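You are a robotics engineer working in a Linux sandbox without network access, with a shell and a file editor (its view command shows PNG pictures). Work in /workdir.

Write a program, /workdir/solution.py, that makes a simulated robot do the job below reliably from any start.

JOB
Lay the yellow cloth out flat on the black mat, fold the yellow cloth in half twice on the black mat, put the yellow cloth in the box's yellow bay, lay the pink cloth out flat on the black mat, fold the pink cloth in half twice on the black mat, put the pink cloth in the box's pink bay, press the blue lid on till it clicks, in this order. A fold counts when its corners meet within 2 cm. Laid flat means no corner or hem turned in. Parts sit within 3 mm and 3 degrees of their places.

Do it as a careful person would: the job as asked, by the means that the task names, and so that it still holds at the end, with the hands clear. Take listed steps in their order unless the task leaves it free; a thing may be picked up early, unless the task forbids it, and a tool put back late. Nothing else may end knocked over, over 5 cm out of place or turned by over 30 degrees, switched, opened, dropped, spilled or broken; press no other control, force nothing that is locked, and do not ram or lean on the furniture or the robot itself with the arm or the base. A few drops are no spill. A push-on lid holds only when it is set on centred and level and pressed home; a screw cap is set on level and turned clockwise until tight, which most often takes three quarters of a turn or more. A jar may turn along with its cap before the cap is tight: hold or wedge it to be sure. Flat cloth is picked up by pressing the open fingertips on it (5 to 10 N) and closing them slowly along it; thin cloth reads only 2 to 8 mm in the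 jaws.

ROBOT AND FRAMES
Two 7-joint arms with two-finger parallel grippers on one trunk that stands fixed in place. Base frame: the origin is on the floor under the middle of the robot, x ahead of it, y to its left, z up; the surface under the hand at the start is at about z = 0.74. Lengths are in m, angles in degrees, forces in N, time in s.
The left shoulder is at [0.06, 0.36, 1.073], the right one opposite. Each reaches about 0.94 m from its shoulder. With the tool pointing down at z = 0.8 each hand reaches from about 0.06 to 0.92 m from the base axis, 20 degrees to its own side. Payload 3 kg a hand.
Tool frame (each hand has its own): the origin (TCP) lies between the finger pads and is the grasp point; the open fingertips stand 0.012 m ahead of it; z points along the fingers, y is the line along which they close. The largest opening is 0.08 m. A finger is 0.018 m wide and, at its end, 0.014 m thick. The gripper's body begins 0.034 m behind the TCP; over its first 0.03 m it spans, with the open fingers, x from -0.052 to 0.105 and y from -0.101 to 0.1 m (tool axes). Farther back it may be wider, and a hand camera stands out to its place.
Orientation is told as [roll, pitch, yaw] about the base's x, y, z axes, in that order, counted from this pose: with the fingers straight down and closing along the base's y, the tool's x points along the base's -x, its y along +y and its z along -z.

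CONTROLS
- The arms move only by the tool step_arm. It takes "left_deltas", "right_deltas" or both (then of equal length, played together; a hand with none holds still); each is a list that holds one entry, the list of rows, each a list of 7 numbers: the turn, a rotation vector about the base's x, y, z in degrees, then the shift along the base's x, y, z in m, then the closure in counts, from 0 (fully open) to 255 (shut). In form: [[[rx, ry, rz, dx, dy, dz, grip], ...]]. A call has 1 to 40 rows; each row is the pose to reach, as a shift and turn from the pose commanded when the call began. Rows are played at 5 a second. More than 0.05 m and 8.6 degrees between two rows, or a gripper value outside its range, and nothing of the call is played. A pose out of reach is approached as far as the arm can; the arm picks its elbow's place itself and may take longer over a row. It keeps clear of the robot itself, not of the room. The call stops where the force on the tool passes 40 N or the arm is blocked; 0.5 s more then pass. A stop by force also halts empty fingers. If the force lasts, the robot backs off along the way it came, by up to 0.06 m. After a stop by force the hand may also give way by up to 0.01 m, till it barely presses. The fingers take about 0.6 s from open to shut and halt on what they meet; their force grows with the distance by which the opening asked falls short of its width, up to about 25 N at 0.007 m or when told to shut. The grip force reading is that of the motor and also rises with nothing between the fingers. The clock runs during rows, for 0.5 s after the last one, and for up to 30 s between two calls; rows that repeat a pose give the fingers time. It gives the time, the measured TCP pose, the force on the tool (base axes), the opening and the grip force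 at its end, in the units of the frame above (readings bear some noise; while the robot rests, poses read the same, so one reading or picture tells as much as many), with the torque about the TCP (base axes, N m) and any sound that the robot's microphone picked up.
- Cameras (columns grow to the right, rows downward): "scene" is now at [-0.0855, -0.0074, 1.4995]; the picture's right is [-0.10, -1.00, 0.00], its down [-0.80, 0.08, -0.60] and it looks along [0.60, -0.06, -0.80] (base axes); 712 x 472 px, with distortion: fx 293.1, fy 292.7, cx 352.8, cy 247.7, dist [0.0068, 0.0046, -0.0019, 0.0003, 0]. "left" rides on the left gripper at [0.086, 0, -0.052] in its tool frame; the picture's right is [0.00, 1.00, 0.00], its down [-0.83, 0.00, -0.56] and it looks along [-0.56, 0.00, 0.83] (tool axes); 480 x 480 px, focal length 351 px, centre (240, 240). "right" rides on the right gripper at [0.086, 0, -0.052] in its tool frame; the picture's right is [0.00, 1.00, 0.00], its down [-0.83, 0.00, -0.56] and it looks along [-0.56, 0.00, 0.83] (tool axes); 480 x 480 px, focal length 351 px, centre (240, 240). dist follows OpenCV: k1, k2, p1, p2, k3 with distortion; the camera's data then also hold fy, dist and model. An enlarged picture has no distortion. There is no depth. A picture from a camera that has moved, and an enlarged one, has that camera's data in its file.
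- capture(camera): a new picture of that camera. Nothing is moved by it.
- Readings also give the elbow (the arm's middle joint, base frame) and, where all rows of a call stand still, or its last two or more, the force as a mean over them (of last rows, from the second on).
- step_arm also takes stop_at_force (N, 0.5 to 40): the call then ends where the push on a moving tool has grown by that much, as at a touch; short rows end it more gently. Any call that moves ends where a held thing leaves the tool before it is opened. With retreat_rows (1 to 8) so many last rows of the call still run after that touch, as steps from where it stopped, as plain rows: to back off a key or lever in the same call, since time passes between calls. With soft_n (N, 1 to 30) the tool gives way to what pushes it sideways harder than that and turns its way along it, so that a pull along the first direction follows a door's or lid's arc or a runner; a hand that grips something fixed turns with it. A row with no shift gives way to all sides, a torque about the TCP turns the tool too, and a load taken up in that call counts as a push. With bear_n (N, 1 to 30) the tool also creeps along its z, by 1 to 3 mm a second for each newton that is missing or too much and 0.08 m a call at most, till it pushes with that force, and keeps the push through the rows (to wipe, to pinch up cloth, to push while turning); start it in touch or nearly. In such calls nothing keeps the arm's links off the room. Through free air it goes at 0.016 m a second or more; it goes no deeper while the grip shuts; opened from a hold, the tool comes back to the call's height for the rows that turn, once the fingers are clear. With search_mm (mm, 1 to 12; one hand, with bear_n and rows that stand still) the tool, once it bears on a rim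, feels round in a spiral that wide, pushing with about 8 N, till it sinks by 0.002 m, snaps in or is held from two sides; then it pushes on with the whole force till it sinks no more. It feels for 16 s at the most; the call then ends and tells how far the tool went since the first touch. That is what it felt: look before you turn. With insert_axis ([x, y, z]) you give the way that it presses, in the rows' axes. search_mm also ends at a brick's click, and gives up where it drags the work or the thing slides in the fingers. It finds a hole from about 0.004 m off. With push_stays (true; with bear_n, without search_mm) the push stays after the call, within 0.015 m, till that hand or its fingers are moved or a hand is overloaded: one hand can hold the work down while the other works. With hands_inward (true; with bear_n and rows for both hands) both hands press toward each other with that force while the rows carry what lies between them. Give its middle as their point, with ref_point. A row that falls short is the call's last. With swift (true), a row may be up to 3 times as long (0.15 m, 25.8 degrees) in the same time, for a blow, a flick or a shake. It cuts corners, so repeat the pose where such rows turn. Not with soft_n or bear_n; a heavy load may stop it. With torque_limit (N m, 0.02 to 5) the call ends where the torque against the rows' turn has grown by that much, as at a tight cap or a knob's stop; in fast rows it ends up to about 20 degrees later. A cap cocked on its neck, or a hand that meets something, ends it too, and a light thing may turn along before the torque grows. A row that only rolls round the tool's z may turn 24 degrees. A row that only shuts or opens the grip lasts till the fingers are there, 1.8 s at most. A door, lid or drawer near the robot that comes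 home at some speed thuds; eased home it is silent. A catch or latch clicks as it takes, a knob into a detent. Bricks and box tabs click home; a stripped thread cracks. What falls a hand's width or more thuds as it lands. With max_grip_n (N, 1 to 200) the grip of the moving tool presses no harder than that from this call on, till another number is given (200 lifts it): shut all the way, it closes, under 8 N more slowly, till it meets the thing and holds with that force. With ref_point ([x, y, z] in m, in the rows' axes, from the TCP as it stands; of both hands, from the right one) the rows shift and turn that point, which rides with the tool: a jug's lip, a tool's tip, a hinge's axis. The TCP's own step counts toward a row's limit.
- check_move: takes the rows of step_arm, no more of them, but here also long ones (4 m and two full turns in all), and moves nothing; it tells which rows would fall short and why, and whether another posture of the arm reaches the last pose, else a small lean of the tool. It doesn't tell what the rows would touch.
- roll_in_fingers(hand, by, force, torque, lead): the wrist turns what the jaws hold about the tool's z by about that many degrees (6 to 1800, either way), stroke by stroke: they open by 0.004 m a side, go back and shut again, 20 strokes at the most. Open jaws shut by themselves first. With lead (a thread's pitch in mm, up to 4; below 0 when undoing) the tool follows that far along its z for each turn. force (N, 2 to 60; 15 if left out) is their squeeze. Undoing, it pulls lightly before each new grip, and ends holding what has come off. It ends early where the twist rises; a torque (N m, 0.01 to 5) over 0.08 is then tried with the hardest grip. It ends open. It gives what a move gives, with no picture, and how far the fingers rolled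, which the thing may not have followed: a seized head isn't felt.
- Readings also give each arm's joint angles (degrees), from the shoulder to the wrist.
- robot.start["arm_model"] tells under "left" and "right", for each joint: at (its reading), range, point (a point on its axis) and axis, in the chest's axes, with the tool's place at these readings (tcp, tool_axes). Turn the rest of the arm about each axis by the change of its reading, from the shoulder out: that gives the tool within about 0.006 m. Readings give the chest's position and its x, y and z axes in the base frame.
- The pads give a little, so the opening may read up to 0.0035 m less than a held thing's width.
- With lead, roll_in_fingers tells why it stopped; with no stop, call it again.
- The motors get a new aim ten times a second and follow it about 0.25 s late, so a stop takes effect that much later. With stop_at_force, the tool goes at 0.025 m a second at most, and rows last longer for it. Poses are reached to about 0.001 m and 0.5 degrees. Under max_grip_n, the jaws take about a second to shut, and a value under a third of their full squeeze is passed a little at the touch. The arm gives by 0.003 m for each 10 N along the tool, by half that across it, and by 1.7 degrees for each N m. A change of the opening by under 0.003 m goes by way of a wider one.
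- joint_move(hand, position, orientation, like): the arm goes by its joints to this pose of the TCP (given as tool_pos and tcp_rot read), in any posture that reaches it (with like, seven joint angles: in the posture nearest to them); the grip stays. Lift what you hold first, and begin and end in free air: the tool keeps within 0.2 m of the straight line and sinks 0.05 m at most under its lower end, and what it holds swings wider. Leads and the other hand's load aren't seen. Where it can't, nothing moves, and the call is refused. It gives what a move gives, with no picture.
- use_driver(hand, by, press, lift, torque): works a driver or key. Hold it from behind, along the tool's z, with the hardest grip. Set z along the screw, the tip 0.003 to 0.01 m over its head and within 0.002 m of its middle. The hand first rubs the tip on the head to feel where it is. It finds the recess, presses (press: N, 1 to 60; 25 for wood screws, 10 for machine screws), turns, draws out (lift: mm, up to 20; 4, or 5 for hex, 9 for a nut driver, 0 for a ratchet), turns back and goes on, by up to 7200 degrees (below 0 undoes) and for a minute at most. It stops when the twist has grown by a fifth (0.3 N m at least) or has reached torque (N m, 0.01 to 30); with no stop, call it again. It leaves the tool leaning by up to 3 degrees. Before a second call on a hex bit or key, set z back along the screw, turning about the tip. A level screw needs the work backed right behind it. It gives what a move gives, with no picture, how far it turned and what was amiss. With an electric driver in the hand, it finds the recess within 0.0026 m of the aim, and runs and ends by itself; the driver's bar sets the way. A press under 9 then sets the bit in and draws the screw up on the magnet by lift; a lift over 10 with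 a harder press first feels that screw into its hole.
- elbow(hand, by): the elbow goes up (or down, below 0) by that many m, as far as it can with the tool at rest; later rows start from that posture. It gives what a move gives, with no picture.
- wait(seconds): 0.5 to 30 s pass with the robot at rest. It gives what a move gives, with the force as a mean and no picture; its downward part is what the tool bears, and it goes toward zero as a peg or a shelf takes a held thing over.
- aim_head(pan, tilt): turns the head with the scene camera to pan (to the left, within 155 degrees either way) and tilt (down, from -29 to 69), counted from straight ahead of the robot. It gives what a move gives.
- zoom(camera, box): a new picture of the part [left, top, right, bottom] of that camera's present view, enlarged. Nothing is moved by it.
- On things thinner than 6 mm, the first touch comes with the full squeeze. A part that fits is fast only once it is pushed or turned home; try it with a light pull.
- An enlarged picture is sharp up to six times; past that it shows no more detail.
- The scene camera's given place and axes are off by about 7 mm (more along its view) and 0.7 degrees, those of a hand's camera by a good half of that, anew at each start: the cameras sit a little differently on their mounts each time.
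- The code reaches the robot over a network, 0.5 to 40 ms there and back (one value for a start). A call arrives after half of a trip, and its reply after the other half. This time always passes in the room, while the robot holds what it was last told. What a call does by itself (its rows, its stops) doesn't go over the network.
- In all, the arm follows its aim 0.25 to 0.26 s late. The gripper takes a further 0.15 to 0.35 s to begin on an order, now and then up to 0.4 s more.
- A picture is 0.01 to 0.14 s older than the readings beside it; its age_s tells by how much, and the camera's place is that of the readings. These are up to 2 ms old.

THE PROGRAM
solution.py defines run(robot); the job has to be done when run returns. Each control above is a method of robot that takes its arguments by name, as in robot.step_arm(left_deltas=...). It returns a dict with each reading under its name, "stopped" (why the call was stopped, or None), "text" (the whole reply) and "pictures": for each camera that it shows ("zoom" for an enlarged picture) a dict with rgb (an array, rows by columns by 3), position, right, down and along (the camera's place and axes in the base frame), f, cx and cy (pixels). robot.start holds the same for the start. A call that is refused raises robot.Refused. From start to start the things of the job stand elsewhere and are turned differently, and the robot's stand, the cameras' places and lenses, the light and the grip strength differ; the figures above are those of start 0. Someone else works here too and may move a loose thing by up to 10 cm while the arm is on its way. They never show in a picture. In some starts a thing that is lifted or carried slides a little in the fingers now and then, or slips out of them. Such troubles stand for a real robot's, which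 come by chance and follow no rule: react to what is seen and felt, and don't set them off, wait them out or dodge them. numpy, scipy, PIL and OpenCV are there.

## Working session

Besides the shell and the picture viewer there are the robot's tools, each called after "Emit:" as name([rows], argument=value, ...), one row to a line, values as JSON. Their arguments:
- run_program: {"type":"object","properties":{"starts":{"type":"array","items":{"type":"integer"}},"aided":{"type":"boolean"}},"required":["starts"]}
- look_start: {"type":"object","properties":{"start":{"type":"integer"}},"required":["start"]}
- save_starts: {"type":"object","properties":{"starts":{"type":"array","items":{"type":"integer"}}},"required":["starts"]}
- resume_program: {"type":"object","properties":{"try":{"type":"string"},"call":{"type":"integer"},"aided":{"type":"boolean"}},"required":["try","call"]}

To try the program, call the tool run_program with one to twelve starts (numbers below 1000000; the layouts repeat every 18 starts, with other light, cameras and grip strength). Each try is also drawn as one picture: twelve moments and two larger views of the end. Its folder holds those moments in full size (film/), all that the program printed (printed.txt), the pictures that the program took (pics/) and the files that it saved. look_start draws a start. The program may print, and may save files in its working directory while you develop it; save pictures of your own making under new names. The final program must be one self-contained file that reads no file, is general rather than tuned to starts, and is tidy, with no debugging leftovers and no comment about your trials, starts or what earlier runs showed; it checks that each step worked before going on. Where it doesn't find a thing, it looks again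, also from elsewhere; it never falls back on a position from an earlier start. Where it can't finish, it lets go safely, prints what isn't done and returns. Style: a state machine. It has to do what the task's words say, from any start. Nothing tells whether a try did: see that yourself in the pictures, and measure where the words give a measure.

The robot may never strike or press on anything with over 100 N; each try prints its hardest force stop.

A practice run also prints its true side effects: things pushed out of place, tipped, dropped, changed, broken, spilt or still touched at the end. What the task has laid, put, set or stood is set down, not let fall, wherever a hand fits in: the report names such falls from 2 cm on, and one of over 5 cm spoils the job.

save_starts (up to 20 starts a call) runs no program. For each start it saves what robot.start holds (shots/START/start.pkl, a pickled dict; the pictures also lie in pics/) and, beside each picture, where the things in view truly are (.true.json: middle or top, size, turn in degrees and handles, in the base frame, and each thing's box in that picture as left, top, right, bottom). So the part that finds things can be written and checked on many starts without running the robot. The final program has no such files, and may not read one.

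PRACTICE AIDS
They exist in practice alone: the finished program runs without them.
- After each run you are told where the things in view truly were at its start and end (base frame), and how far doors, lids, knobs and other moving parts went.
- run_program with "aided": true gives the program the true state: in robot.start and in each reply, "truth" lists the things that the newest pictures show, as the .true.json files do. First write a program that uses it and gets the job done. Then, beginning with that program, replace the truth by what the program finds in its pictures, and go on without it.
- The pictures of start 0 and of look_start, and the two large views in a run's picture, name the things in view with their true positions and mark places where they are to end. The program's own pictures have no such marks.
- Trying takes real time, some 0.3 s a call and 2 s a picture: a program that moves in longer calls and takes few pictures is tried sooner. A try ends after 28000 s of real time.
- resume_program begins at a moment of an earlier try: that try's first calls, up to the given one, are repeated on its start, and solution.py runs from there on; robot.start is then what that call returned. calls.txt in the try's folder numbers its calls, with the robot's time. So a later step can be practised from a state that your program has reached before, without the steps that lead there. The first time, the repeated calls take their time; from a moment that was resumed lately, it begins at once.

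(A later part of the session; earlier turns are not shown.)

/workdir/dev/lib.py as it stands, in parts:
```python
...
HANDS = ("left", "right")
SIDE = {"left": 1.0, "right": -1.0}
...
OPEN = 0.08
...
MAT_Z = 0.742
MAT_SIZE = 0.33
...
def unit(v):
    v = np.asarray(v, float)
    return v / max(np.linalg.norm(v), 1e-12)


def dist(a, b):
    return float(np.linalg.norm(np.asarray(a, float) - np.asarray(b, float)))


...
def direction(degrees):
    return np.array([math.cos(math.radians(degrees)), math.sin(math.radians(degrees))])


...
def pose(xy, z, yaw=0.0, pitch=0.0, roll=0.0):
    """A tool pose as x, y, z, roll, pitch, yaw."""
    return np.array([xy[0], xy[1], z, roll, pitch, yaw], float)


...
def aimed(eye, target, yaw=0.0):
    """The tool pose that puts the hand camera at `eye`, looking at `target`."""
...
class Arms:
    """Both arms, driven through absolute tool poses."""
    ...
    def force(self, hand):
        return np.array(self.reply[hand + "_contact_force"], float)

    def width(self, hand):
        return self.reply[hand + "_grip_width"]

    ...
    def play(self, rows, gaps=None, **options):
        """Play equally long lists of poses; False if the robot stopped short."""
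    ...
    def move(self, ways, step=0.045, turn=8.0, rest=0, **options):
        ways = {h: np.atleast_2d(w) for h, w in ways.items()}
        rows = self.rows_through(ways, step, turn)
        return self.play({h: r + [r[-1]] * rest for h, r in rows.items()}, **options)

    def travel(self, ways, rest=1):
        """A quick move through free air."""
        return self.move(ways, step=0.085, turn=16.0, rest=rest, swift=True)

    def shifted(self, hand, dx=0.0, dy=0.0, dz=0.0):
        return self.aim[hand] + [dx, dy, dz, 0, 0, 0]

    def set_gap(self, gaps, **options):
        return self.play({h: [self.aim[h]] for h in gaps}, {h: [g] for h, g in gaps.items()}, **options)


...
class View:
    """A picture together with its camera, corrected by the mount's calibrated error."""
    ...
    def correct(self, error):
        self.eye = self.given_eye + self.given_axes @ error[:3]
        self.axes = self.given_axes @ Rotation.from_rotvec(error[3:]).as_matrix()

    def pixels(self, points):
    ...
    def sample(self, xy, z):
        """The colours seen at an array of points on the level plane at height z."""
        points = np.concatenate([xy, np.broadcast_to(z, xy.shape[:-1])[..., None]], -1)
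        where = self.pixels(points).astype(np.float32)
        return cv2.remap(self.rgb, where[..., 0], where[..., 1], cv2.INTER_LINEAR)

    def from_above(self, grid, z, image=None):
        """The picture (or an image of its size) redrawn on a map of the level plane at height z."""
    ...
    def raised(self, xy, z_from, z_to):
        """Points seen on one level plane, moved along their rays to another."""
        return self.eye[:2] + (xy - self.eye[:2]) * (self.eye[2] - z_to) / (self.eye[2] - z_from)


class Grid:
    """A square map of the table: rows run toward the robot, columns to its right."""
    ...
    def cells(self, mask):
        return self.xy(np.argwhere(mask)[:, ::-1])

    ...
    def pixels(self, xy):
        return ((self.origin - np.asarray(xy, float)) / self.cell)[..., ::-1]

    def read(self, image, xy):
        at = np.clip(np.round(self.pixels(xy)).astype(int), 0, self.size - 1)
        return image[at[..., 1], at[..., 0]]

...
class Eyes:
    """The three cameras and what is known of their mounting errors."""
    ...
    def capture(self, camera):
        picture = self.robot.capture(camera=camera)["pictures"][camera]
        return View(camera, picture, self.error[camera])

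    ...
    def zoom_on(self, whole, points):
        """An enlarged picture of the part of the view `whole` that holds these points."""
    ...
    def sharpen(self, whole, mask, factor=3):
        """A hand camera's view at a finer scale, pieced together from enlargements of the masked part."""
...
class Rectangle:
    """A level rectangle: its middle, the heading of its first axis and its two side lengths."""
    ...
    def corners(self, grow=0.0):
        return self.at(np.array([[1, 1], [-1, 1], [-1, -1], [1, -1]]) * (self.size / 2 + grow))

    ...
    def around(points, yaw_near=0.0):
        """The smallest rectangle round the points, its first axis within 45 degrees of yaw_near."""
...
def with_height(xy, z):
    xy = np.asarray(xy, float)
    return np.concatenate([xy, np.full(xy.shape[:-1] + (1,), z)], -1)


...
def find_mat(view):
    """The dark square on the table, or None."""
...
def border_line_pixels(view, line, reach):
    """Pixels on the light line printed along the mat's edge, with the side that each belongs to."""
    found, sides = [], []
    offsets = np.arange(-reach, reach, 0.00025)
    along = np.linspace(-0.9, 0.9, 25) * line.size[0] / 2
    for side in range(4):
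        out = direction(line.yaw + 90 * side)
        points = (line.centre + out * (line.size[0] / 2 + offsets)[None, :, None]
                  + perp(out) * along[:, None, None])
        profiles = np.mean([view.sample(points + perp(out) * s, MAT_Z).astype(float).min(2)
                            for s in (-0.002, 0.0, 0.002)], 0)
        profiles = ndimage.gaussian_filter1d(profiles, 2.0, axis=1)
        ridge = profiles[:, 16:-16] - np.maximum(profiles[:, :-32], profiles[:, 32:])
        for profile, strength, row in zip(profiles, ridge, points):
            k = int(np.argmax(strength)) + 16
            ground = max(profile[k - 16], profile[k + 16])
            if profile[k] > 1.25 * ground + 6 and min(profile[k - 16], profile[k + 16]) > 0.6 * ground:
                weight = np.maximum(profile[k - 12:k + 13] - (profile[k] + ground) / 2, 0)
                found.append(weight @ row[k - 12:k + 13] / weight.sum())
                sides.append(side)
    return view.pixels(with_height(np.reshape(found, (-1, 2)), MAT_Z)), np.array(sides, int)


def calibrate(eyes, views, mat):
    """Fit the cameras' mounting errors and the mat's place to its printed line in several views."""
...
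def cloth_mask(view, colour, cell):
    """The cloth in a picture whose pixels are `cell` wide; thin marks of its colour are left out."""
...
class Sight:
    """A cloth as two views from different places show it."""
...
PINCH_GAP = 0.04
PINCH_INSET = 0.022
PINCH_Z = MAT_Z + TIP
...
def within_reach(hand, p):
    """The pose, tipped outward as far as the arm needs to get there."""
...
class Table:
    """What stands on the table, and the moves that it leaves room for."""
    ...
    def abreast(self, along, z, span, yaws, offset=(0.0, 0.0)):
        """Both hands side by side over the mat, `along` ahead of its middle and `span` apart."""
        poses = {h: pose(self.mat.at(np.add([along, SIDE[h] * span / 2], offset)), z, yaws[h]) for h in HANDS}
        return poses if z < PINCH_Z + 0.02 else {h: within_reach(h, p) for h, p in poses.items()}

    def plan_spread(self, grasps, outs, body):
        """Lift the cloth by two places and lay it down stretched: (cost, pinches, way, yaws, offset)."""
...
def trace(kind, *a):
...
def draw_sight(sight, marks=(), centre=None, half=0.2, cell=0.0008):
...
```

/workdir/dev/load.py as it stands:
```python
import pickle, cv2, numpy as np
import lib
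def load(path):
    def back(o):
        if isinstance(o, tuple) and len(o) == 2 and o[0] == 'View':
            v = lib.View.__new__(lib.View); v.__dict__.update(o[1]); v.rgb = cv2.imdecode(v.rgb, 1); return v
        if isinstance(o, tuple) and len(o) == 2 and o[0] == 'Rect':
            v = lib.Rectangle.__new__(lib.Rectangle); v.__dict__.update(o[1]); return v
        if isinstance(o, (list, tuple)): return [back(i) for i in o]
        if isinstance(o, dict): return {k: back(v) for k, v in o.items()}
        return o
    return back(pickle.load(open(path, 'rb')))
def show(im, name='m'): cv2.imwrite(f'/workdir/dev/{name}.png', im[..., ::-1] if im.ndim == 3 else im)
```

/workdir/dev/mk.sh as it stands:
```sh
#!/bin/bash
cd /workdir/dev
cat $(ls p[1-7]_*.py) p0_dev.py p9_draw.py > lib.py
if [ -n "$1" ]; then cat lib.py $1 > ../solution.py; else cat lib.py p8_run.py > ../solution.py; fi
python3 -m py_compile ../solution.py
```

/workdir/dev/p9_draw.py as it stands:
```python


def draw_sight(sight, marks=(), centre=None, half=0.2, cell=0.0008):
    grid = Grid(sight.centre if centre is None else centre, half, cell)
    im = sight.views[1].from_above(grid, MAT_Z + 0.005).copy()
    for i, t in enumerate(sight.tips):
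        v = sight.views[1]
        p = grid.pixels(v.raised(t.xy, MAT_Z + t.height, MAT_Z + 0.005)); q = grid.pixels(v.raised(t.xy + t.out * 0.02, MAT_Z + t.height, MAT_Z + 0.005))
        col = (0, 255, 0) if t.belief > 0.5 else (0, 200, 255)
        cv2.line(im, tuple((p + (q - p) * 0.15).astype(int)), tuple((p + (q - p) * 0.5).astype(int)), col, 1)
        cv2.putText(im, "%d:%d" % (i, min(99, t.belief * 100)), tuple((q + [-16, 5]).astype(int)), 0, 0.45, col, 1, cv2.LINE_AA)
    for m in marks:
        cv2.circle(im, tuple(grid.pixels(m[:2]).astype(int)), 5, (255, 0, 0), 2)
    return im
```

View /workdir/dev/m.png

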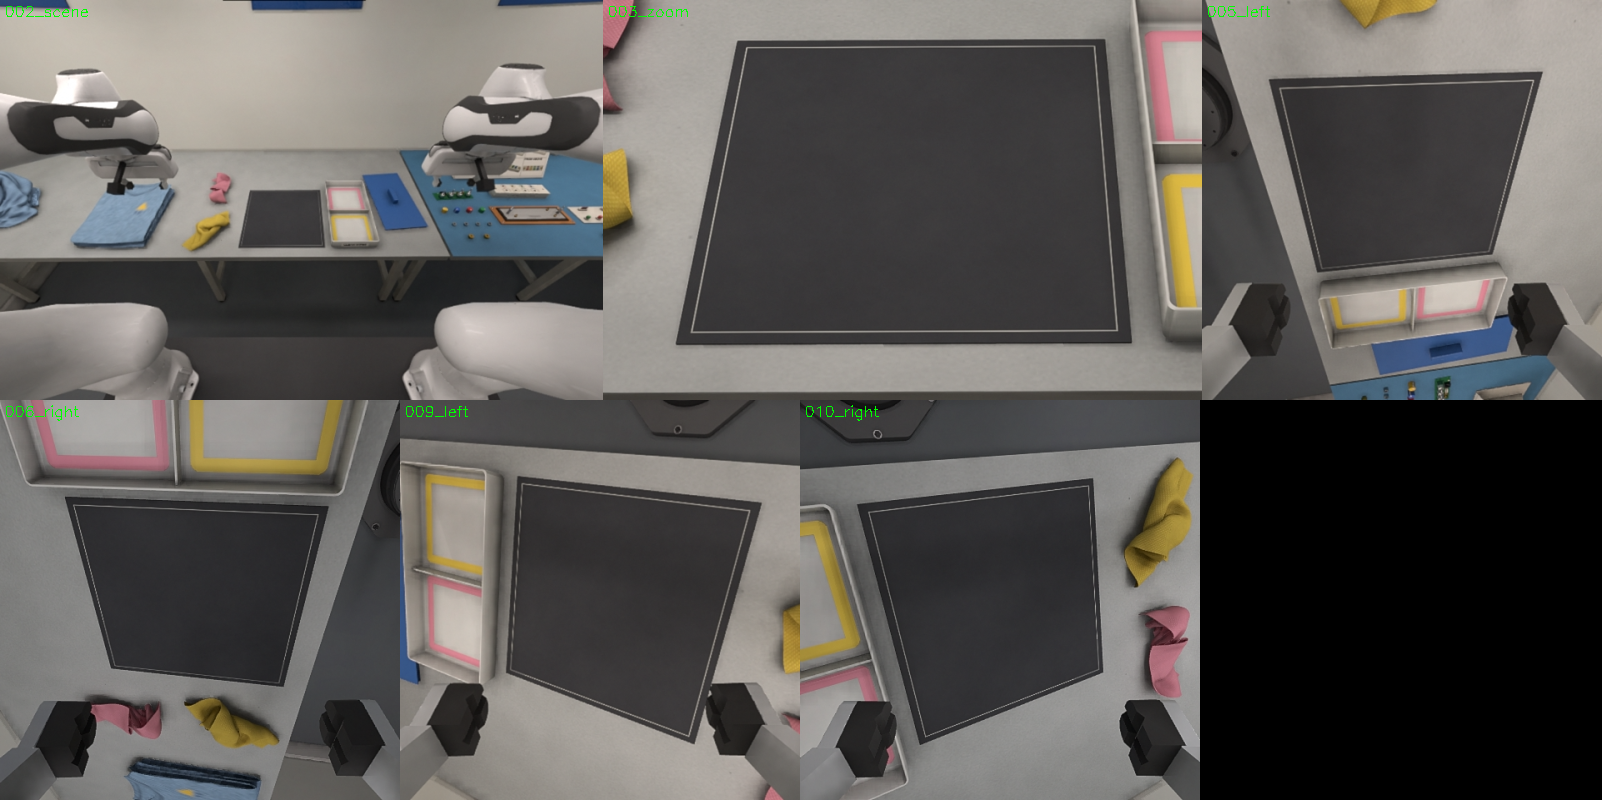

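Emit:
resume_program(try="007_start16", call=1)

```text
start 16: the program crashed; ended at 35 s after 35 calls; force stops 0; side effects: none; picture: runs/008_start16/film.png
truly, at the start (base frame, m): yellow cloth middle [0.393, 0.409, 0.758]; black mat top [0.495, 0.12, 0.742], turned -90.0 degrees; box's yellow bay top [0.417, -0.155, 0.744], turned -90.0 degrees; pink cloth middle [0.681, 0.445, 0.758]; box's pink bay top [0.592, -0.155, 0.744], turned -90.0 degrees; blue lid middle [0.545, -0.381, 0.757], turned 100.0 degrees; grey wipe box middle [0.505, -0.155, 0.76], turned -90.0 degrees
truly, at the end (base frame, m): yellow cloth middle [0.393, 0.409, 0.758]; black mat top [0.495, 0.12, 0.742], turned -90.0 degrees; box's yellow bay top [0.417, -0.155, 0.744], turned -90.0 degrees; pink cloth middle [0.681, 0.444, 0.757]; box's pink bay top [0.592, -0.155, 0.744], turned -90.0 degrees; blue lid middle [0.545, -0.381, 0.757], turned 100.0 degrees; grey wipe box middle [0.505, -0.155, 0.76], turned -90.0 degrees
-20, 26, 0] F[0, 0, 0] w0.0801 g0 R [0.45, -0.348, 1.05] [0, 0, 0] F[0, 0, -1] w0.0799 g0 {'swift': True} 
saved 02_sight real 18
   area 0.0124 rect [0.225 0.081] 27 fill 0.683
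CYCLE 0 drag plan 0.5 s (0.371768456517226, 'left', array([  0.77186485,   0.51105232,   0.754     ,   0.        ,
         0.        , -91.53053696]), array([  0.60485072,  -0.07088016,   1.09      ,   0.        ,
         0.        , -60.        ]), array([  0.41985072,   0.24954924,   0.762     ,   0.        ,
         0.        , -60.        ]))
   . t=19.2 L [0.772, 0.512, 0.83] [0, 0, -91] F[1, 0, 0] w0.0400 g0 R [0.45, -0.419, 1.079] [0, 0, 0] F[0, 0, 0] w0.0799 g0 {'swift': True} 
   . t=20.4 L [0.772, 0.511, 0.756] [0, 0, -91] F[0, -1, 0] w0.0400 g0 R [0.449, -0.419, 1.079] [0, 0, 0] F[0, 0, 0] w0.0799 g0  
   . t=23.1 L [0.772, 0.512, 0.756] [0, 0, -91] F[0, 0, 0] w0.0000 g31 R [0.449, -0.419, 1.079] [0, 0, 0] F[0, 0, 0] w0.0799 g0  
   widths [0.0]
   . t=26.1 L [0.605, -0.07, 1.09] [0, 0, -60] F[0, 0, -1] w0.0000 g31 R [0.449, -0.418, 1.08] [0, 0, 0] F[0, 1, 0] w0.0799 g0 {'swift': True} 
   . t=28.2 L [0.604, -0.071, 1.09] [0, 0, -60] F[0, 0, 0] w0.0000 g31 R [0.449, -0.419, 1.08] [0, 0, 0] F[0, -1, -1] w0.0799 g0 {'swift': True} 
   . t=31.1 L [0.42, 0.251, 0.761] [0, 0, -60] F[0, 0, 0] w0.0000 g31 R [0.449, -0.419, 1.08] [0, 0, 0] F[0, 0, 0] w0.0799 g0  
   . t=32.2 L [0.42, 0.251, 0.761] [0, 0, -60] F[0, 2, 0] w0.0401 g0 R [0.449, -0.419, 1.08] [0, 0, 0] F[0, 0, 0] w0.0799 g0  
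   . t=33.1 L [0.42, 0.25, 0.852] [0, 0, -60] F[-2, 0, 0] w0.0401 g0 R [0.45, -0.418, 1.08] [0, 0, 0] F[0, 0, -1] w0.0799 g0  
   . t=35.3 L [0.536, 0.238, 1.033] [-24, 37, 0] F[0, 0, 0] w0.0802 g0 R [0.535, 0.002, 1.031] [25, 37, 0] F[0, -1, 0] w0.0799 g0 {'swift': True} 
Traceback (most recent call last):
  File "solution.py", line 929, in run
    sight = w.look(colour, c); c = mat.centre
  File "solution.py", line 839, in look
    views = [self.sharp(h, colour) for h in HANDS]
             ~~~~~~~~~~^^^^^^^^^^^
  File "solution.py", line 832, in sharp
    return self.eyes.sharpen(whole, mask)
           ~~~~~~~~~~~~~~~~~^^^^^^^^^^^^^
  File "solution.py", line 297, in sharpen
    size = len(mask) // factor
           ~~~^^^^^^
TypeError: object of type 'NoneType' has no len()
```

```bash
cd /workdir/dev; python3 - <<'E'
s=open('p1_core.py').read()
s=s.replace("""        ridge = profiles[:, 16:-16] - np.maximum(profiles[:, :-32], profiles[:, 32:])
        for profile, strength, row in zip(profiles, ridge, points):
            k = int(np.argmax(strength)) + 16
            ground = max(profile[k - 16], profile[k + 16])
            if profile[k] > 1.25 * ground + 6 and min(profile[k - 16], profile[k + 16]) > 0.6 * ground:
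""","""        flanks = np.maximum(profiles[:, :-32], profiles[:, 32:])
        ridge = (profiles[:, 16:-16] - flanks) * (flanks < 1.3 * dark + 10)
        for profile, strength, row in zip(profiles, ridge, points):
            k = int(np.argmax(strength)) + 16
            ground = max(profile[k - 16], profile[k + 16])
            if strength.max() > 0.25 * ground + 6:
""")
s=s.replace("""    for side in range(4):
        out = direction(line.yaw + 90 * side)
        points = (line.centre""","""    dark = np.median(view.sample(Grid(line.centre, 0.12, 0.01).points, MAT_Z).min(2))
    for side in range(4):
        out = direction(line.yaw + 90 * side)
        points = (line.centre""")
open('p1_core.py','w').write(s)
E
./mk.sh e5.py; cat > t5.py <<'E'
from load import *
from lib import *
import json,glob
def pic(f):
    d=json.load(open(f[:-4]+'.json')); d['rgb']=cv2.imread(f)[...,::-1]; return d
for r in ['007_start3','007_start4','007_start5','007_start16']:
    p=f'../runs/{r}/pics/'
    eyes=Eyes(None); z=np.zeros(6)
    mat=find_mat(View('scene',pic(p+'002_scene.png'),z))
    views=[View(c,pic(p+f+'.png'),z) for c,f in [('scene','003_zoom'),('left','005_left'),('right','006_right'),('left','009_left'),('right','010_right')]]
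    print(r,mat.centre); calibrate(eyes,views,mat)
E
python3 t5.py
```

```text
007_start3 [ 0.60595304 -0.02141433]
calib mat [ 0.5943 -0.0299  0.0015  0.3096] rms 0.19 [100, 100, 100, 100, 100] [6.4, 9.7, 1.6, 0.7, 4.0, 9.0, -0.6, -3.8, -0.2, -0.6, 4.1, -2.7, 4.9, -1.7, 2.0, -3.6, 3.7, -1.4]
007_start4 [0.6315 0.0585]
calib mat [0.6453 0.0688 0.0033 0.3073] rms 0.31 [100, 100, 100, 100, 100] [1.8, -10.0, -3.2, -0.2, -8.9, -1.2, 0.0, 1.3, 0.4, -6.8, 5.4, -3.2, -3.1, -2.9, 2.4, 1.7, 3.4, 0.1]
007_start5 [ 0.5625 -0.0075]
calib mat [ 0.5456  0.0204 -0.009   0.3091] rms 0.20 [100, 98, 75, 96, 100] [-10.5, -1.5, 9.8, -18.4, -15.5, 7.1, 2.8, 3.1, 5.7, 1.4, 8.4, 15.5, -1.8, 2.0, -5.2, 0.8, -0.6, 10.0]Traceback (most recent call last):
  File "/workdir/dev/t5.py", line 10, in <module>
    views=[View(c,pic(p+f+'.png'),z) for c,f in [('scene','003_zoom'),('left','005_left'),('right','006_right'),('left','009_left'),('right','010_right')]]
                  ~~~^^^^^^^^^^^^
  File "/workdir/dev/t5.py", line 5, in pic
    d=json.load(open(f[:-4]+'.json')); d['rgb']=cv2.imread(f)[...,::-1]; return d
                ~~~~^^^^^^^^^^^^^^^^
FileNotFoundError: [Errno 2] No such file or directory: '../runs/007_start16/pics/009_left.json'
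```

```bash
cd /workdir/dev; sed -i 's/dark = np.median(view.sample(Grid(line.centre, 0.12, 0.01).points, MAT_Z).min(2))/dark = np.percentile(view.sample(Grid(line.centre, 0.14, 0.01).points, MAT_Z).min(2), 25)/' p1_core.py; ./mk.sh e5.py; cat > t6.py <<'E'
from load import *
from lib import *
import sys,glob,time
def weave_field(view, mask, grid, z):
    inside = view.from_above(grid, z, mask) > 127
    grey = np.log(view.from_above(grid, z).astype(np.float32).sum(2) + 10)
    depth = cv2.distanceTransform(inside.astype(np.uint8), cv2.DIST_L2, 3) * grid.cell
    core = (depth > 0.0013).astype(np.float32)
    mean = cv2.GaussianBlur(grey * core, (0, 0), 3) / (cv2.GaussianBlur(core, (0, 0), 3) + 1e-6)
    fine = np.clip(grey - mean, -0.06, 0.06) * core
    x = np.arange(-16, 17) * grid.cell
    bell = np.exp(-0.5 * (x / 0.003) ** 2)
    total, moment = 0, 0
    for a in np.radians(np.arange(0, 180, 15)):
        kr, kc = [bell * np.exp(-2j * np.pi * x * c / 0.0033) for c in (np.cos(a), np.sin(a))]
        f = lambda u, v: cv2.sepFilter2D(fine, -1, v, u)
        p = (f(kr.real, kc.real) - f(kr.imag, kc.imag)) ** 2 + (f(kr.real, kc.imag) + f(kr.imag, kc.real)) ** 2
        p = cv2.GaussianBlur(p[::2, ::2], (0, 0), 3) ** 2
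        total = total + p; moment = moment - p * np.exp(4j * a)
    return moment / (total + 1e-12), grey, depth
ims=[]
for f in sorted(glob.glob('../runs/007_start*/0[2-9]_sight.pkl'))[int(sys.argv[1]):int(sys.argv[2])]:
    d=load(f); s=Sight(d['views'],d['colour']); t0=time.time()
    g=Grid(s.centre,0.2,0.0005); z=MAT_Z+0.005
    v=s.views[1]
    W,grey,depth=weave_field(v,s.masks[1],g,z); print(time.time()-t0)
    im=v.from_above(g,z).copy()
    for r in range(0,g.size,20):
        for c in range(0,g.size,20):
            if depth[r,c]>0.002:
                w=W[r//2,c//2]; 
                for k in (0,1):
                    a=np.angle(w)/4+k*np.pi/2; e=np.array([np.sin(a),np.cos(a)])*8*abs(w)
                    cv2.line(im,tuple(((np.array([c,r])-e)*8).astype(int)),tuple(((np.array([c,r])+e)*8).astype(int)),(0,0,255),1,cv2.LINE_AA,3)
    pts=v.raised(s.outlines[1],MAT_Z,z)
    tan=np.roll(pts,-6,0)-np.roll(pts,6,0); tan/=np.linalg.norm(tan,axis=1)[:,None]; inw=np.column_stack([-tan[:,1],tan[:,0]])
    px=np.clip(g.pixels(pts+inw*0.005)/2,0,g.size//2-1).astype(int)
    ag=(W[px[:,1],px[:,0]]*np.exp(-4j*np.arctan2(tan[:,1],tan[:,0]))).real
    dim=ndimage.gaussian_filter1d(np.mean([g.read(grey,pts+inw*o) for o in (.006,.007,.008,.009)],0)-np.mean([g.read(grey,pts+inw*o) for o in (.0013,.0018,.0023)],0),3,mode='wrap')
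    for p,n,a,dm in zip(pts,inw,ag,dim):
        cv2.circle(im,tuple(g.pixels(p-n*0.003).astype(int)),3,(int(127-127*a),int(127+127*a),0),-1)
        q=np.clip(dm/0.12,0,1); cv2.circle(im,tuple(g.pixels(p-n*0.007).astype(int)),3,(int(255*q),int(255*(1-q)),int(255*(1-q))),-1)
    ims.append(cv2.resize(im,(500,500),interpolation=cv2.INTER_AREA))
show(np.vstack([np.hstack(ims[i:i+4]) for i in range(0,len(ims),4)]))
E
python3 t6.py 0 12
```

```text
0.6264722347259521
0.6427326202392578
0.5923745632171631
0.6231698989868164
0.5346519947052002
0.5669445991516113
0.5026803016662598
0.5241246223449707
0.5570046901702881
0.5528626441955566
0.5621733665466309
0.5909833908081055
```

View /workdir/dev/m.png

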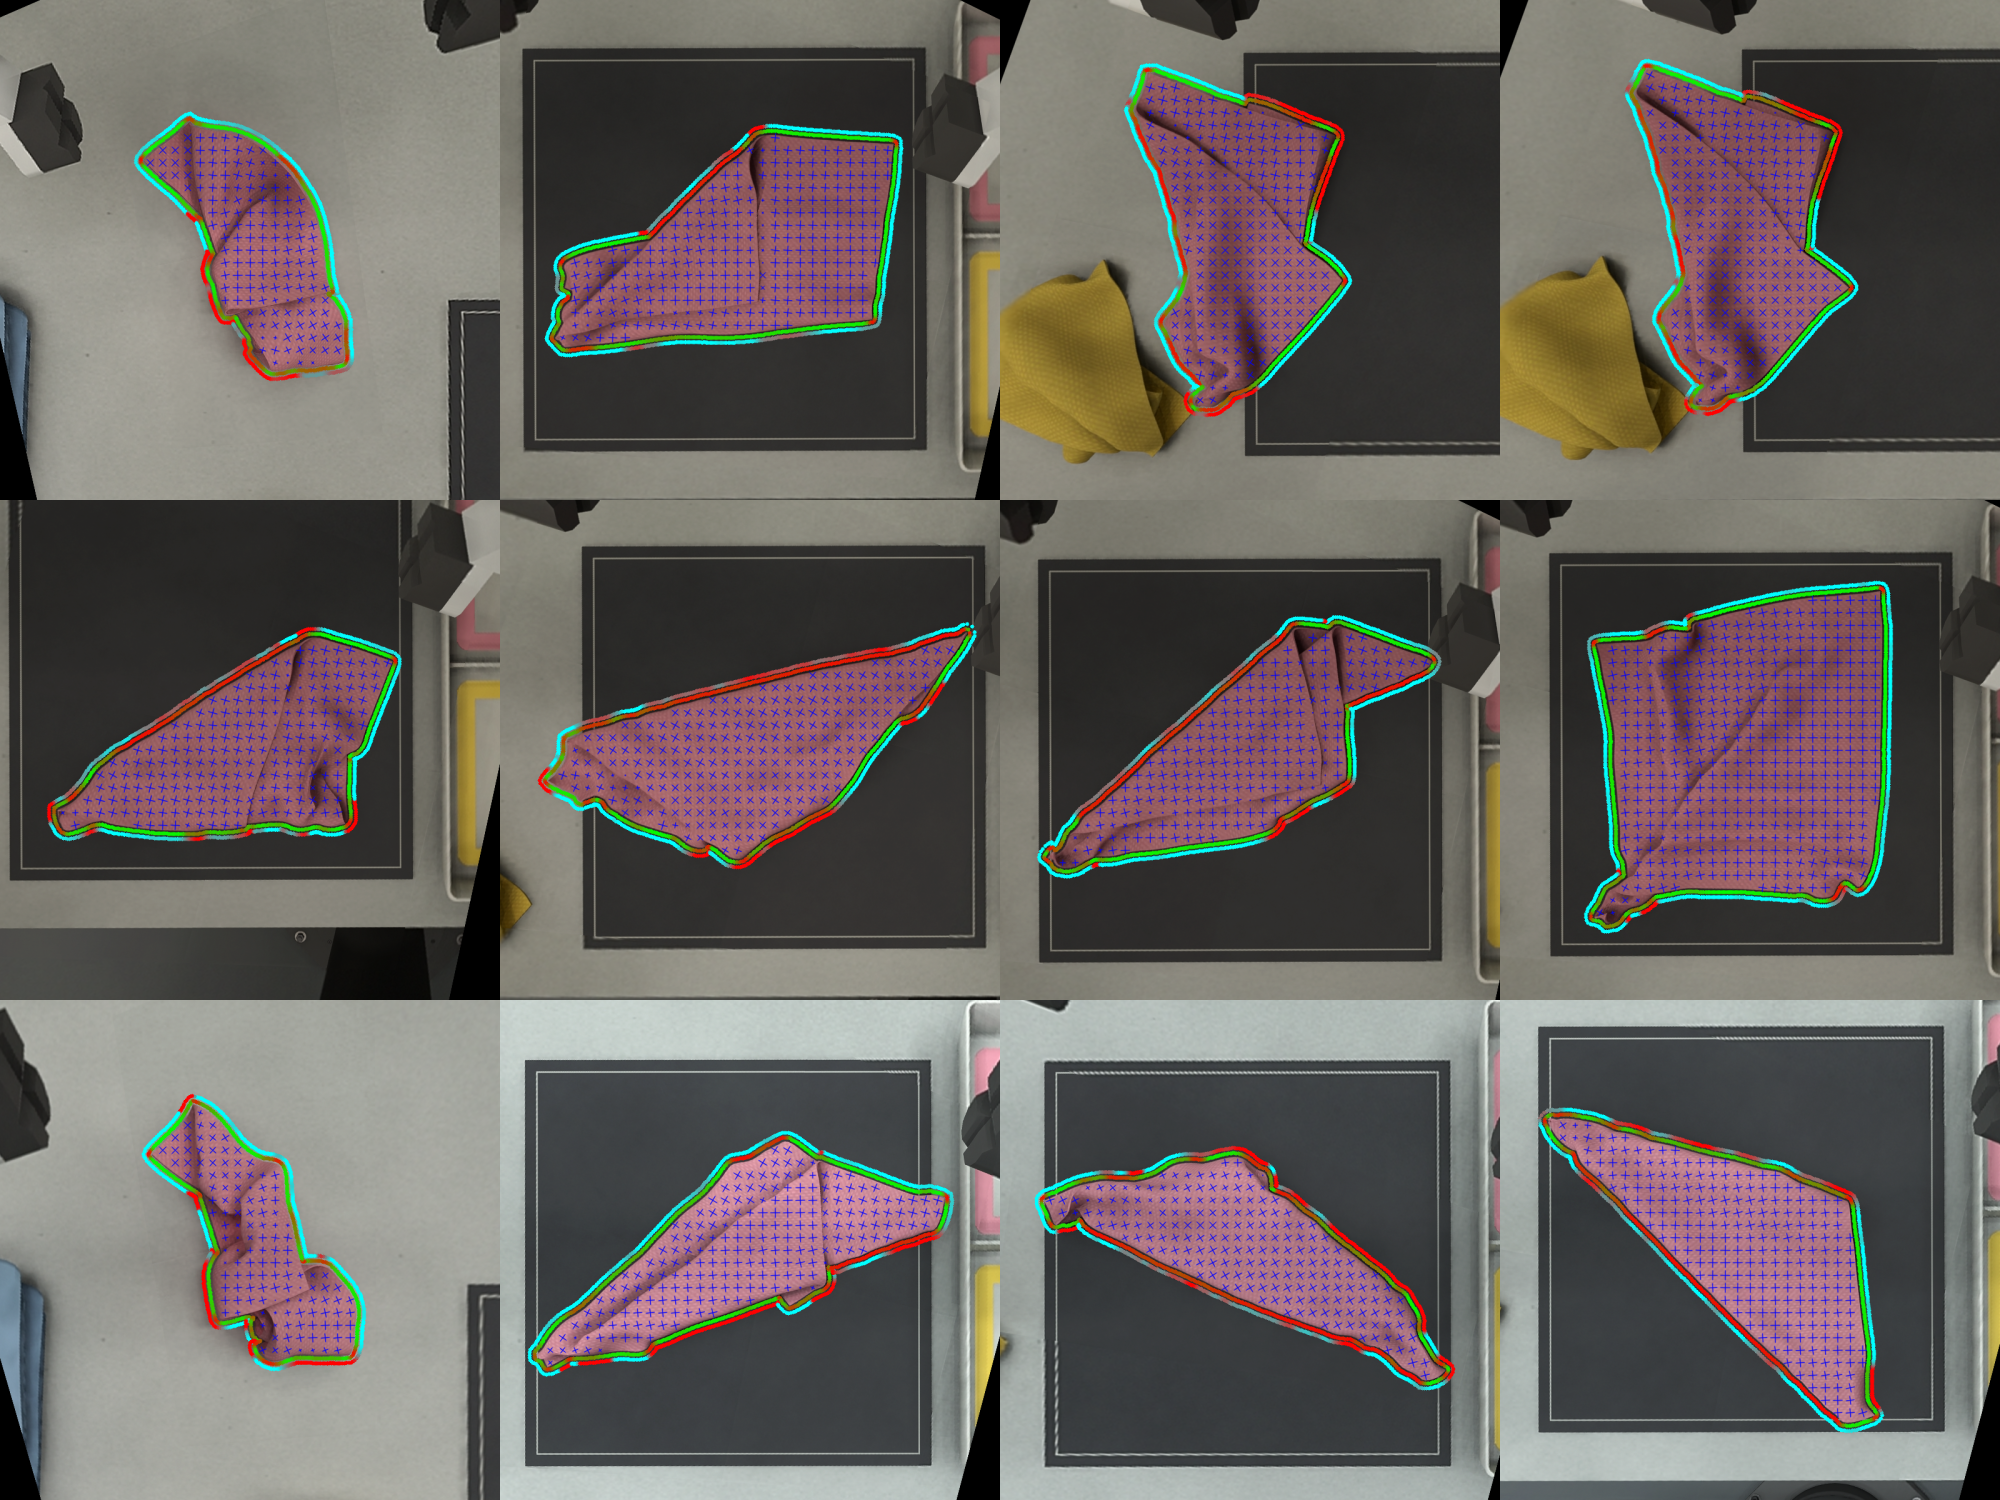

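```bash
cd /workdir/dev; cat > xw.py <<'E'


class Work:
    def __init__(self, robot):
        self.robot = robot
        self.arms, self.eyes = Arms(robot), Eyes(robot)

    def parked(self, hand):
        return pose((0.45, SIDE[hand] * 0.42), 1.08)

    def park(self, hands=HANDS):
        self.arms.travel({h: self.parked(h) for h in hands}, rest=0)

    def survey(self):
        arms, eyes = self.arms, self.eyes
        self.park()
        scene = eyes.capture("scene"); mat = find_mat(scene) or Rectangle(MAT_HINT, 0, (MAT_SIZE, MAT_SIZE))
        views = [eyes.zoom_on(scene, with_height(mat.corners(0.04), MAT_Z))]
        arms.travel({h: aimed([min(mat.centre[0] - 0.02, 0.58), mat.centre[1] + SIDE[h] * 0.26, MAT_Z + 0.36], [*mat.centre, MAT_Z], -SIDE[h] * 90) for h in HANDS}, rest=2)
        views += [eyes.capture(h) for h in HANDS]
        arms.travel(self.stereo_poses(mat.centre), rest=2)
        views += [eyes.capture(h) for h in HANDS]
        mat = calibrate(eyes, views, mat)
        scene.correct(eyes.error["scene"]); self.scene = scene
        self.table = Table(mat, Rectangle(mat.centre + [0.01, -0.275], 0, (0.35, 0.176)))
        print("STATE", repr(dict(error={k: v.round(5).tolist() for k, v in eyes.error.items()}, mat=[*mat.centre.round(4).tolist(), round(mat.yaw, 2)])))

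    def restore(self, state):
        self.eyes.error = {k: np.array(v) for k, v in state["error"].items()}
        mat = Rectangle(state["mat"][:2], state["mat"][2], (MAT_SIZE, MAT_SIZE))
        self.scene = self.eyes.capture("scene")
        self.table = Table(mat, Rectangle(mat.centre + [0.01, -0.275], 0, (0.35, 0.176)))

    def stereo_poses(self, c):
        return {h: aimed([min(c[0], 0.52), c[1] + SIDE[h] * 0.14, MAT_Z + 0.38], [*c, MAT_Z]) for h in HANDS}

    def sharp(self, camera, colour):
        whole = self.eyes.capture(camera)
        mask = cloth_mask(whole, colour, (whole.eye[2] - MAT_Z) / whole.focal[0])
        return self.eyes.sharpen(whole, mask)

    def look(self, colour, c=None):
        arms = self.arms
        c = self.table.mat.centre if c is None else c
        for h in HANDS: arms.gap[h] = OPEN
        if c[1] < self.table.mat.centre[1] + 0.15:
            goal = self.stereo_poses(c)
            if max(np.abs(goal[h] - arms.aim[h]).max() for h in HANDS) > 1.0 or max(dist(goal[h][:3], arms.aim[h][:3]) for h in HANDS) > 0.01:
                arms.travel(goal, rest=2)
            views = [self.sharp(h, colour) for h in HANDS]
        else:
            views = []
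            for s in (-1, 1):
                arms.travel({"left": aimed([min(c[0], 0.64), c[1] + s * 0.1, MAT_Z + 0.34], [*c, MAT_Z]), "right": pose((0.45, -0.35), 1.05)}, rest=2)
                views.append(self.sharp("left", colour))
        trace("save", "sight", dict(views=views, colour=colour, mat=self.table.mat))
        return Sight(views, colour)

    def snap(self, z=0.8, grow=0.05):
        v = self.eyes.zoom_on(self.scene, with_height(self.table.mat.corners(grow), z))
        cv2.imwrite("snap_%05d.jpg" % (self.arms.reply["time_s"] * 10), v.rgb[..., ::-1])

    def touch_down(self, hands, push=6):
        arms = self.arms
        for _ in range(4):
            arms.play({h: [arms.aim[h]] * 3 for h in hands}, bear_n=push)
            if all(arms.force(h)[2] > push / 2 for h in hands):
                return True
        return False

    def pinch(self, poses, gap=PINCH_GAP, push=6):
        arms = self.arms
        for h in poses: arms.gap[h] = gap
        ways = {h: [p + [0, 0, 0.075, 0, 0, 0]] for h, p in poses.items()}
        for h in HANDS:
            if h not in poses: ways[h] = [self.parked(h)]
        arms.travel(ways, rest=0)
        arms.play({h: [p + [0, 0, dz, 0, 0, 0] for dz in (0.045, 0.024, 0.014, 0.009)] for h, p in poses.items()})
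        self.touch_down(poses, push)
        for _ in range(3):
            if arms.play({h: [arms.shifted(h, dx=0.0002 * (i % 2)) for i in range(1, 5)] for h in poses}, {h: [0.0] * 4 for h in poses}, bear_n=push):
                break
        print("   widths", [arms.width(h) for h in poses])

    def release(self, hands, gap=0.04, push=None):
        arms = self.arms
        if push:
            self.touch_down(hands, push)
        arms.set_gap({h: gap for h in hands}, **({"bear_n": push} if push else {}))
        arms.move({h: [arms.shifted(h, dz=0.015), arms.shifted(h, dz=0.09)] for h in hands})

    def drag(self, plan):
        _, h, pinch, hang, laid = plan
        arms = self.arms
        self.pinch({h: pinch})
        up = within_reach(h, pose(pinch[:2] * 0.8 + hang[:2] * 0.2, 1.05, pinch[5]))
        arms.move({h: [up, hang]}, step=0.07, turn=16, swift=True)
        arms.play({h: [hang + [0, 0, s, 0, 0, 0] for s in (0.07, -0.03, 0.07, -0.03, 0.07, 0, 0, 0)]}, swift=True)
        arms.move({h: [laid + [0, 0, 0.008, 0, 0, 0], laid]})
        self.release([h])

    def stretch(self, limit, force=2.5):
        arms = self.arms
        line = arms.aim["left"][:3] - arms.aim["right"][:3]
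        grow = unit(line) * (limit - np.linalg.norm(line)) / 2
        taut = not arms.move({h: arms.shifted(h, *(SIDE[h] * grow)) for h in HANDS}, step=0.01, stop_at_force=force)
        span = dist(arms.aim["left"][:2], arms.aim["right"][:2])
        print("   span", span, taut)
        return span if taut else None

    def spread(self, plan, push=None, shake=True):
        _, pinches, way, yaws, offset = plan
        arms, table = self.arms, self.table
        self.pinch(pinches)
        span = dist(pinches["left"][:2], pinches["right"][:2]) - 0.004
        up = table.abreast(-0.19 * way, 1.03, span, yaws, offset)
        arms.move({h: [arms.shifted(h, dz=0.1), up[h]] for h in HANDS})
        span = min((self.stretch(0.3) or span) - 0.006, 0.26)
        up = table.abreast(-0.19 * way, 1.03, span, yaws, offset)
        if shake:
            arms.play({h: [up[h] + [0, 0, s, 0, 0, 0] for s in (0.06, -0.02, 0.06, -0.02, 0.04, 0, 0)] for h in HANDS}, swift=True)
        self.eyes.zoom_on(self.scene, with_height(table.mat.corners(0.02) + [-0.19 * way, 0], 0.92))
        seq = [table.abreast(-0.18 * way, 0.995, span, yaws, offset), table.abreast(0.095 * way, PINCH_Z + 0.016, span, yaws, offset), table.abreast(0.107 * way, PINCH_Z + 0.005, span - 0.002, yaws, offset)]
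        arms.move({h: [s[h] for s in seq] for h in HANDS})
        self.release(HANDS, push=push)

    def plan_pair(self, a, b, sight, inset=PINCH_INSET):
        plans = [self.table.plan_spread({h: t.xy - t.out * inset for h, t in zip(HANDS, pair)}, {h: t.out for h, t in zip(HANDS, pair)}, sight.centre) for pair in ((a, b), (b, a)) if (pair[0].xy - pair[1].xy)[1] > -0.05]
        return min((p for p in plans if p), key=lambda p: p[0], default=None)


def report(sight, marks=()):
    r = Rectangle.around(sight.grid.cells(sight.footprint)[::3])
    print("   area", round(sight.area, 4), "rect", r.centre.round(3), r.size.round(3), round(r.yaw), "fill", round(sight.area / r.size.prod(), 3))
    trace("img", "sight", draw_sight(sight, marks, cell=0.0006, half=0.18))
    return r
E
cat > e6.py <<'E'
MAT_HINT = (0.495, 0.12)
def run(robot):
    w = Work(robot); w.survey()
    for k, push in enumerate((None, 3, None)):
        s = w.look("pink"); r = report(s)
        if k == 2: break
        side = 1 if k == 0 else -way
        a, b = [max(s.tips, key=lambda t: t.xy @ [side, y]) for y in (1, -1)]
        plan = w.plan_pair(a, b, s); way = plan[2]
        w.spread(plan, push, shake=(k == 0))
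E
cat > mk.sh <<'E'
#!/bin/bash
cd /workdir/dev
cat $(ls p[1-7]_*.py) p0_dev.py p9_draw.py > lib.py
if [ -n "$1" ]; then cat lib.py "$@" > ../solution.py; else cat lib.py p8_run.py > ../solution.py; fi
echo '
_run = run
def run(robot):
    try: _run(robot)
    finally: print(" " * 3000 + ".")' >> ../solution.py
python3 -m py_compile ../solution.py
E
./mk.sh xw.py e6.py
```

```text
(no output)
```

Emit:
resume_program(try="007_start16", call=148)

```text
start 16: the program crashed; ended at 196 s after 10 calls; force stops 6, the hardest at 40 N; side effects: none; picture: runs/009_start16/film.png
truly, at the start (base frame, m): yellow cloth middle [0.393, 0.409, 0.758]; black mat top [0.495, 0.12, 0.742], turned -90.0 degrees; box's yellow bay top [0.417, -0.155, 0.744], turned -90.0 degrees; pink cloth middle [0.681, 0.445, 0.758]; box's pink bay top [0.592, -0.155, 0.744], turned -90.0 degrees; blue lid middle [0.545, -0.381, 0.757], turned 100.0 degrees; grey wipe box middle [0.505, -0.155, 0.76], turned -90.0 degrees
truly, at the end (base frame, m): yellow cloth middle [0.38, 0.406, 0.755]; black mat top [0.495, 0.12, 0.742], turned -90.0 degrees; box's yellow bay top [0.416, -0.152, 0.744], turned -91.0 degrees; pink cloth middle [0.681, 0.444, 0.757]; box's pink bay top [0.591, -0.154, 0.744], turned -91.0 degrees; blue lid middle [0.545, -0.381, 0.757], turned 100.0 degrees; grey wipe box middle [0.504, -0.153, 0.76], turned -91.0 degrees
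                                                                                                                                                                                                                                                                                                                                                                                                                                                                                                                                                                                                                                                                                                                                                                                                                                                                                                                                                                                                                                                                                                                                                                                                                                                                                                                                                                                                                                                                                                                                                                                                                                                                                                                                                            .
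Traceback (most recent call last):
  File "solution.py", line 954, in run
    try: _run(robot)
         ~~~~^^^^^^^
  File "solution.py", line 945, in run
    s = w.look("pink"); r = report(s)
  File "solution.py", line 854, in look
    views = [self.sharp(h, colour) for h in HANDS]
             ~~~~~~~~~~^^^^^^^^^^^
  File "solution.py", line 844, in sharp
    return self.eyes.sharpen(whole, mask)
           ~~~~~~~~~~~~~~~~~^^^^^^^^^^^^^
  File "solution.py", line 297, in sharpen
    size = len(mask) // factor
           ~~~^^^^^^
TypeError: object of type 'NoneType' has no len()
```

```bash
cd /workdir/runs; paste <(head -50 007_start16/calls.txt) <(head -50 009_start16/calls.txt) | awk 'NR<=50' | grep step_arm; tail -14 009_start16/calls.txt; sed -n 8,22p 007_start16/printed.txt | cut -c1-200
```

```text
1 1.7 s step_arm	1 1.7 s step_arm
4 4.1 s step_arm	4 4.1 s step_arm
7 6.5 s step_arm	7 6.5 s step_arm
10 9.3 s step_arm	10 9.3 s step_arm
16 11.7 s step_arm	16 11.6 s step_arm
22 13.6 s step_arm	22 13.5 s step_arm
26 18.7 s step_arm	26 18.7 s step_arm
27 20.0 s step_arm	27 19.8 s step_arm
28 26.1 s step_arm	28 21.5 s step_arm
29 29.0 s step_arm	29 24.4 s step_arm
30 31.3 s step_arm	30 26.7 s step_arm
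31 34.2 s step_arm	31 29.6 s step_arm
32 35.5 s step_arm	32 30.9 s step_arm
33 36.5 s step_arm	33 32.0 s step_arm
34 38.6 s step_arm	34 34.1 s step_arm
43 45.8 s step_arm	43 41.3 s step_arm
44 46.9 s step_arm	44 42.4 s step_arm
45 48.1 s step_arm	45 43.6 s step_arm
46 54.2 s step_arm	46 44.5 s step_arm
47 56.7 s step_arm	47 47.7 s step_arm
48 60.0 s step_arm	48 51.0 s step_arm
49 61.9 s step_arm	49 53.7 s step_arm
145 182.7 s step_arm
146 184.0 s step_arm
147 186.8 s step_arm
148 188.9 s step_arm
149 190.7 s step_arm
150 190.7 s capture
151 190.9 s zoom
152 193.0 s step_arm
153 193.1 s capture
154 193.1 s capture
155 195.5 s step_arm
156 195.6 s capture
157 195.6 s capture
158 196.1 s capture
   . t=13.6 L [0.695, 0.524, 1.001] [-20, 26, 0] F[0, 1, 0] w0.0801 g0 R [0.451, -0.35, 1.049] [0, 0, 0] F[0, 0, -1] w0.0799 g0 {'swift': True} 
saved 02_sight real 27
   area 0.0126 rect [0.226 0.081] 27 fill 0.683
CYCLE 0 drag plan 0.5 s (0.3698195050256673, 'left', array([  0.77289729,   0.51135486,   0.754     ,   0.        ,
         0.        , -90.94585151]), array([  0.60463557,  -0.07098911,   1.09      ,   0.        ,
         0.        , -60.        ]), array([  0.41963557,   0.24944029,   0.762     ,   0.        ,
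         0.        , -60.        ]))
   . t=18.7 L [0.773, 0.511, 0.829] [0, 0, -91] F[0, 0, 0] w0.0399 g0 R [0.45, -0.42, 1.08] [0, 0, 0] F[0, 0, 0] w0.0799 g0 {'swift': True} 
   . t=20.0 L [0.773, 0.512, 0.756] [0, 0, -91] F[0, 0, 0] w0.0399 g0 R [0.45, -0.42, 1.08] [0, 0, 0] F[0, 0, 0] w0.0799 g0  
   . t=26.1 L [0.773, 0.511, 0.756] [0, 0, -91] F[0, 0, 0] w0.0021 g8 R [0.45, -0.42, 1.08] [0, 0, 0] F[-1, -1, 1] w0.0799 g0  
   widths [0.0021]
   . t=29.0 L [0.605, -0.071, 1.089] [0, 0, -60] F[0, 0, -1] w0.0021 g7 R [0.45, -0.419, 1.08] [0, 0, 0] F[0, 1, 0] w0.0799 g0 {'swift': True} 
   . t=31.3 L [0.604, -0.07, 1.089] [0, 0, -60] F[0, 0, 0] w0.0020 g7 R [0.45, -0.42, 1.08] [0, 0, 0] F[0, 0, 0] w0.0799 g0 {'swift': True} 
   . t=34.2 L [0.419, 0.25, 0.761] [0, 0, -60] F[0, 0, 1] w0.0020 g6 R [0.45, -0.42, 1.08] [0, 0, 0] F[0, 0, 0] w0.0799 g0  
   . t=35.5 L [0.419, 0.25, 0.761] [0, 0, -60] F[1, 0, 0] w0.0400 g0 R [0.45, -0.42, 1.08] [0, 0, 0] F[0, 0, 2] w0.0799 g0  
```

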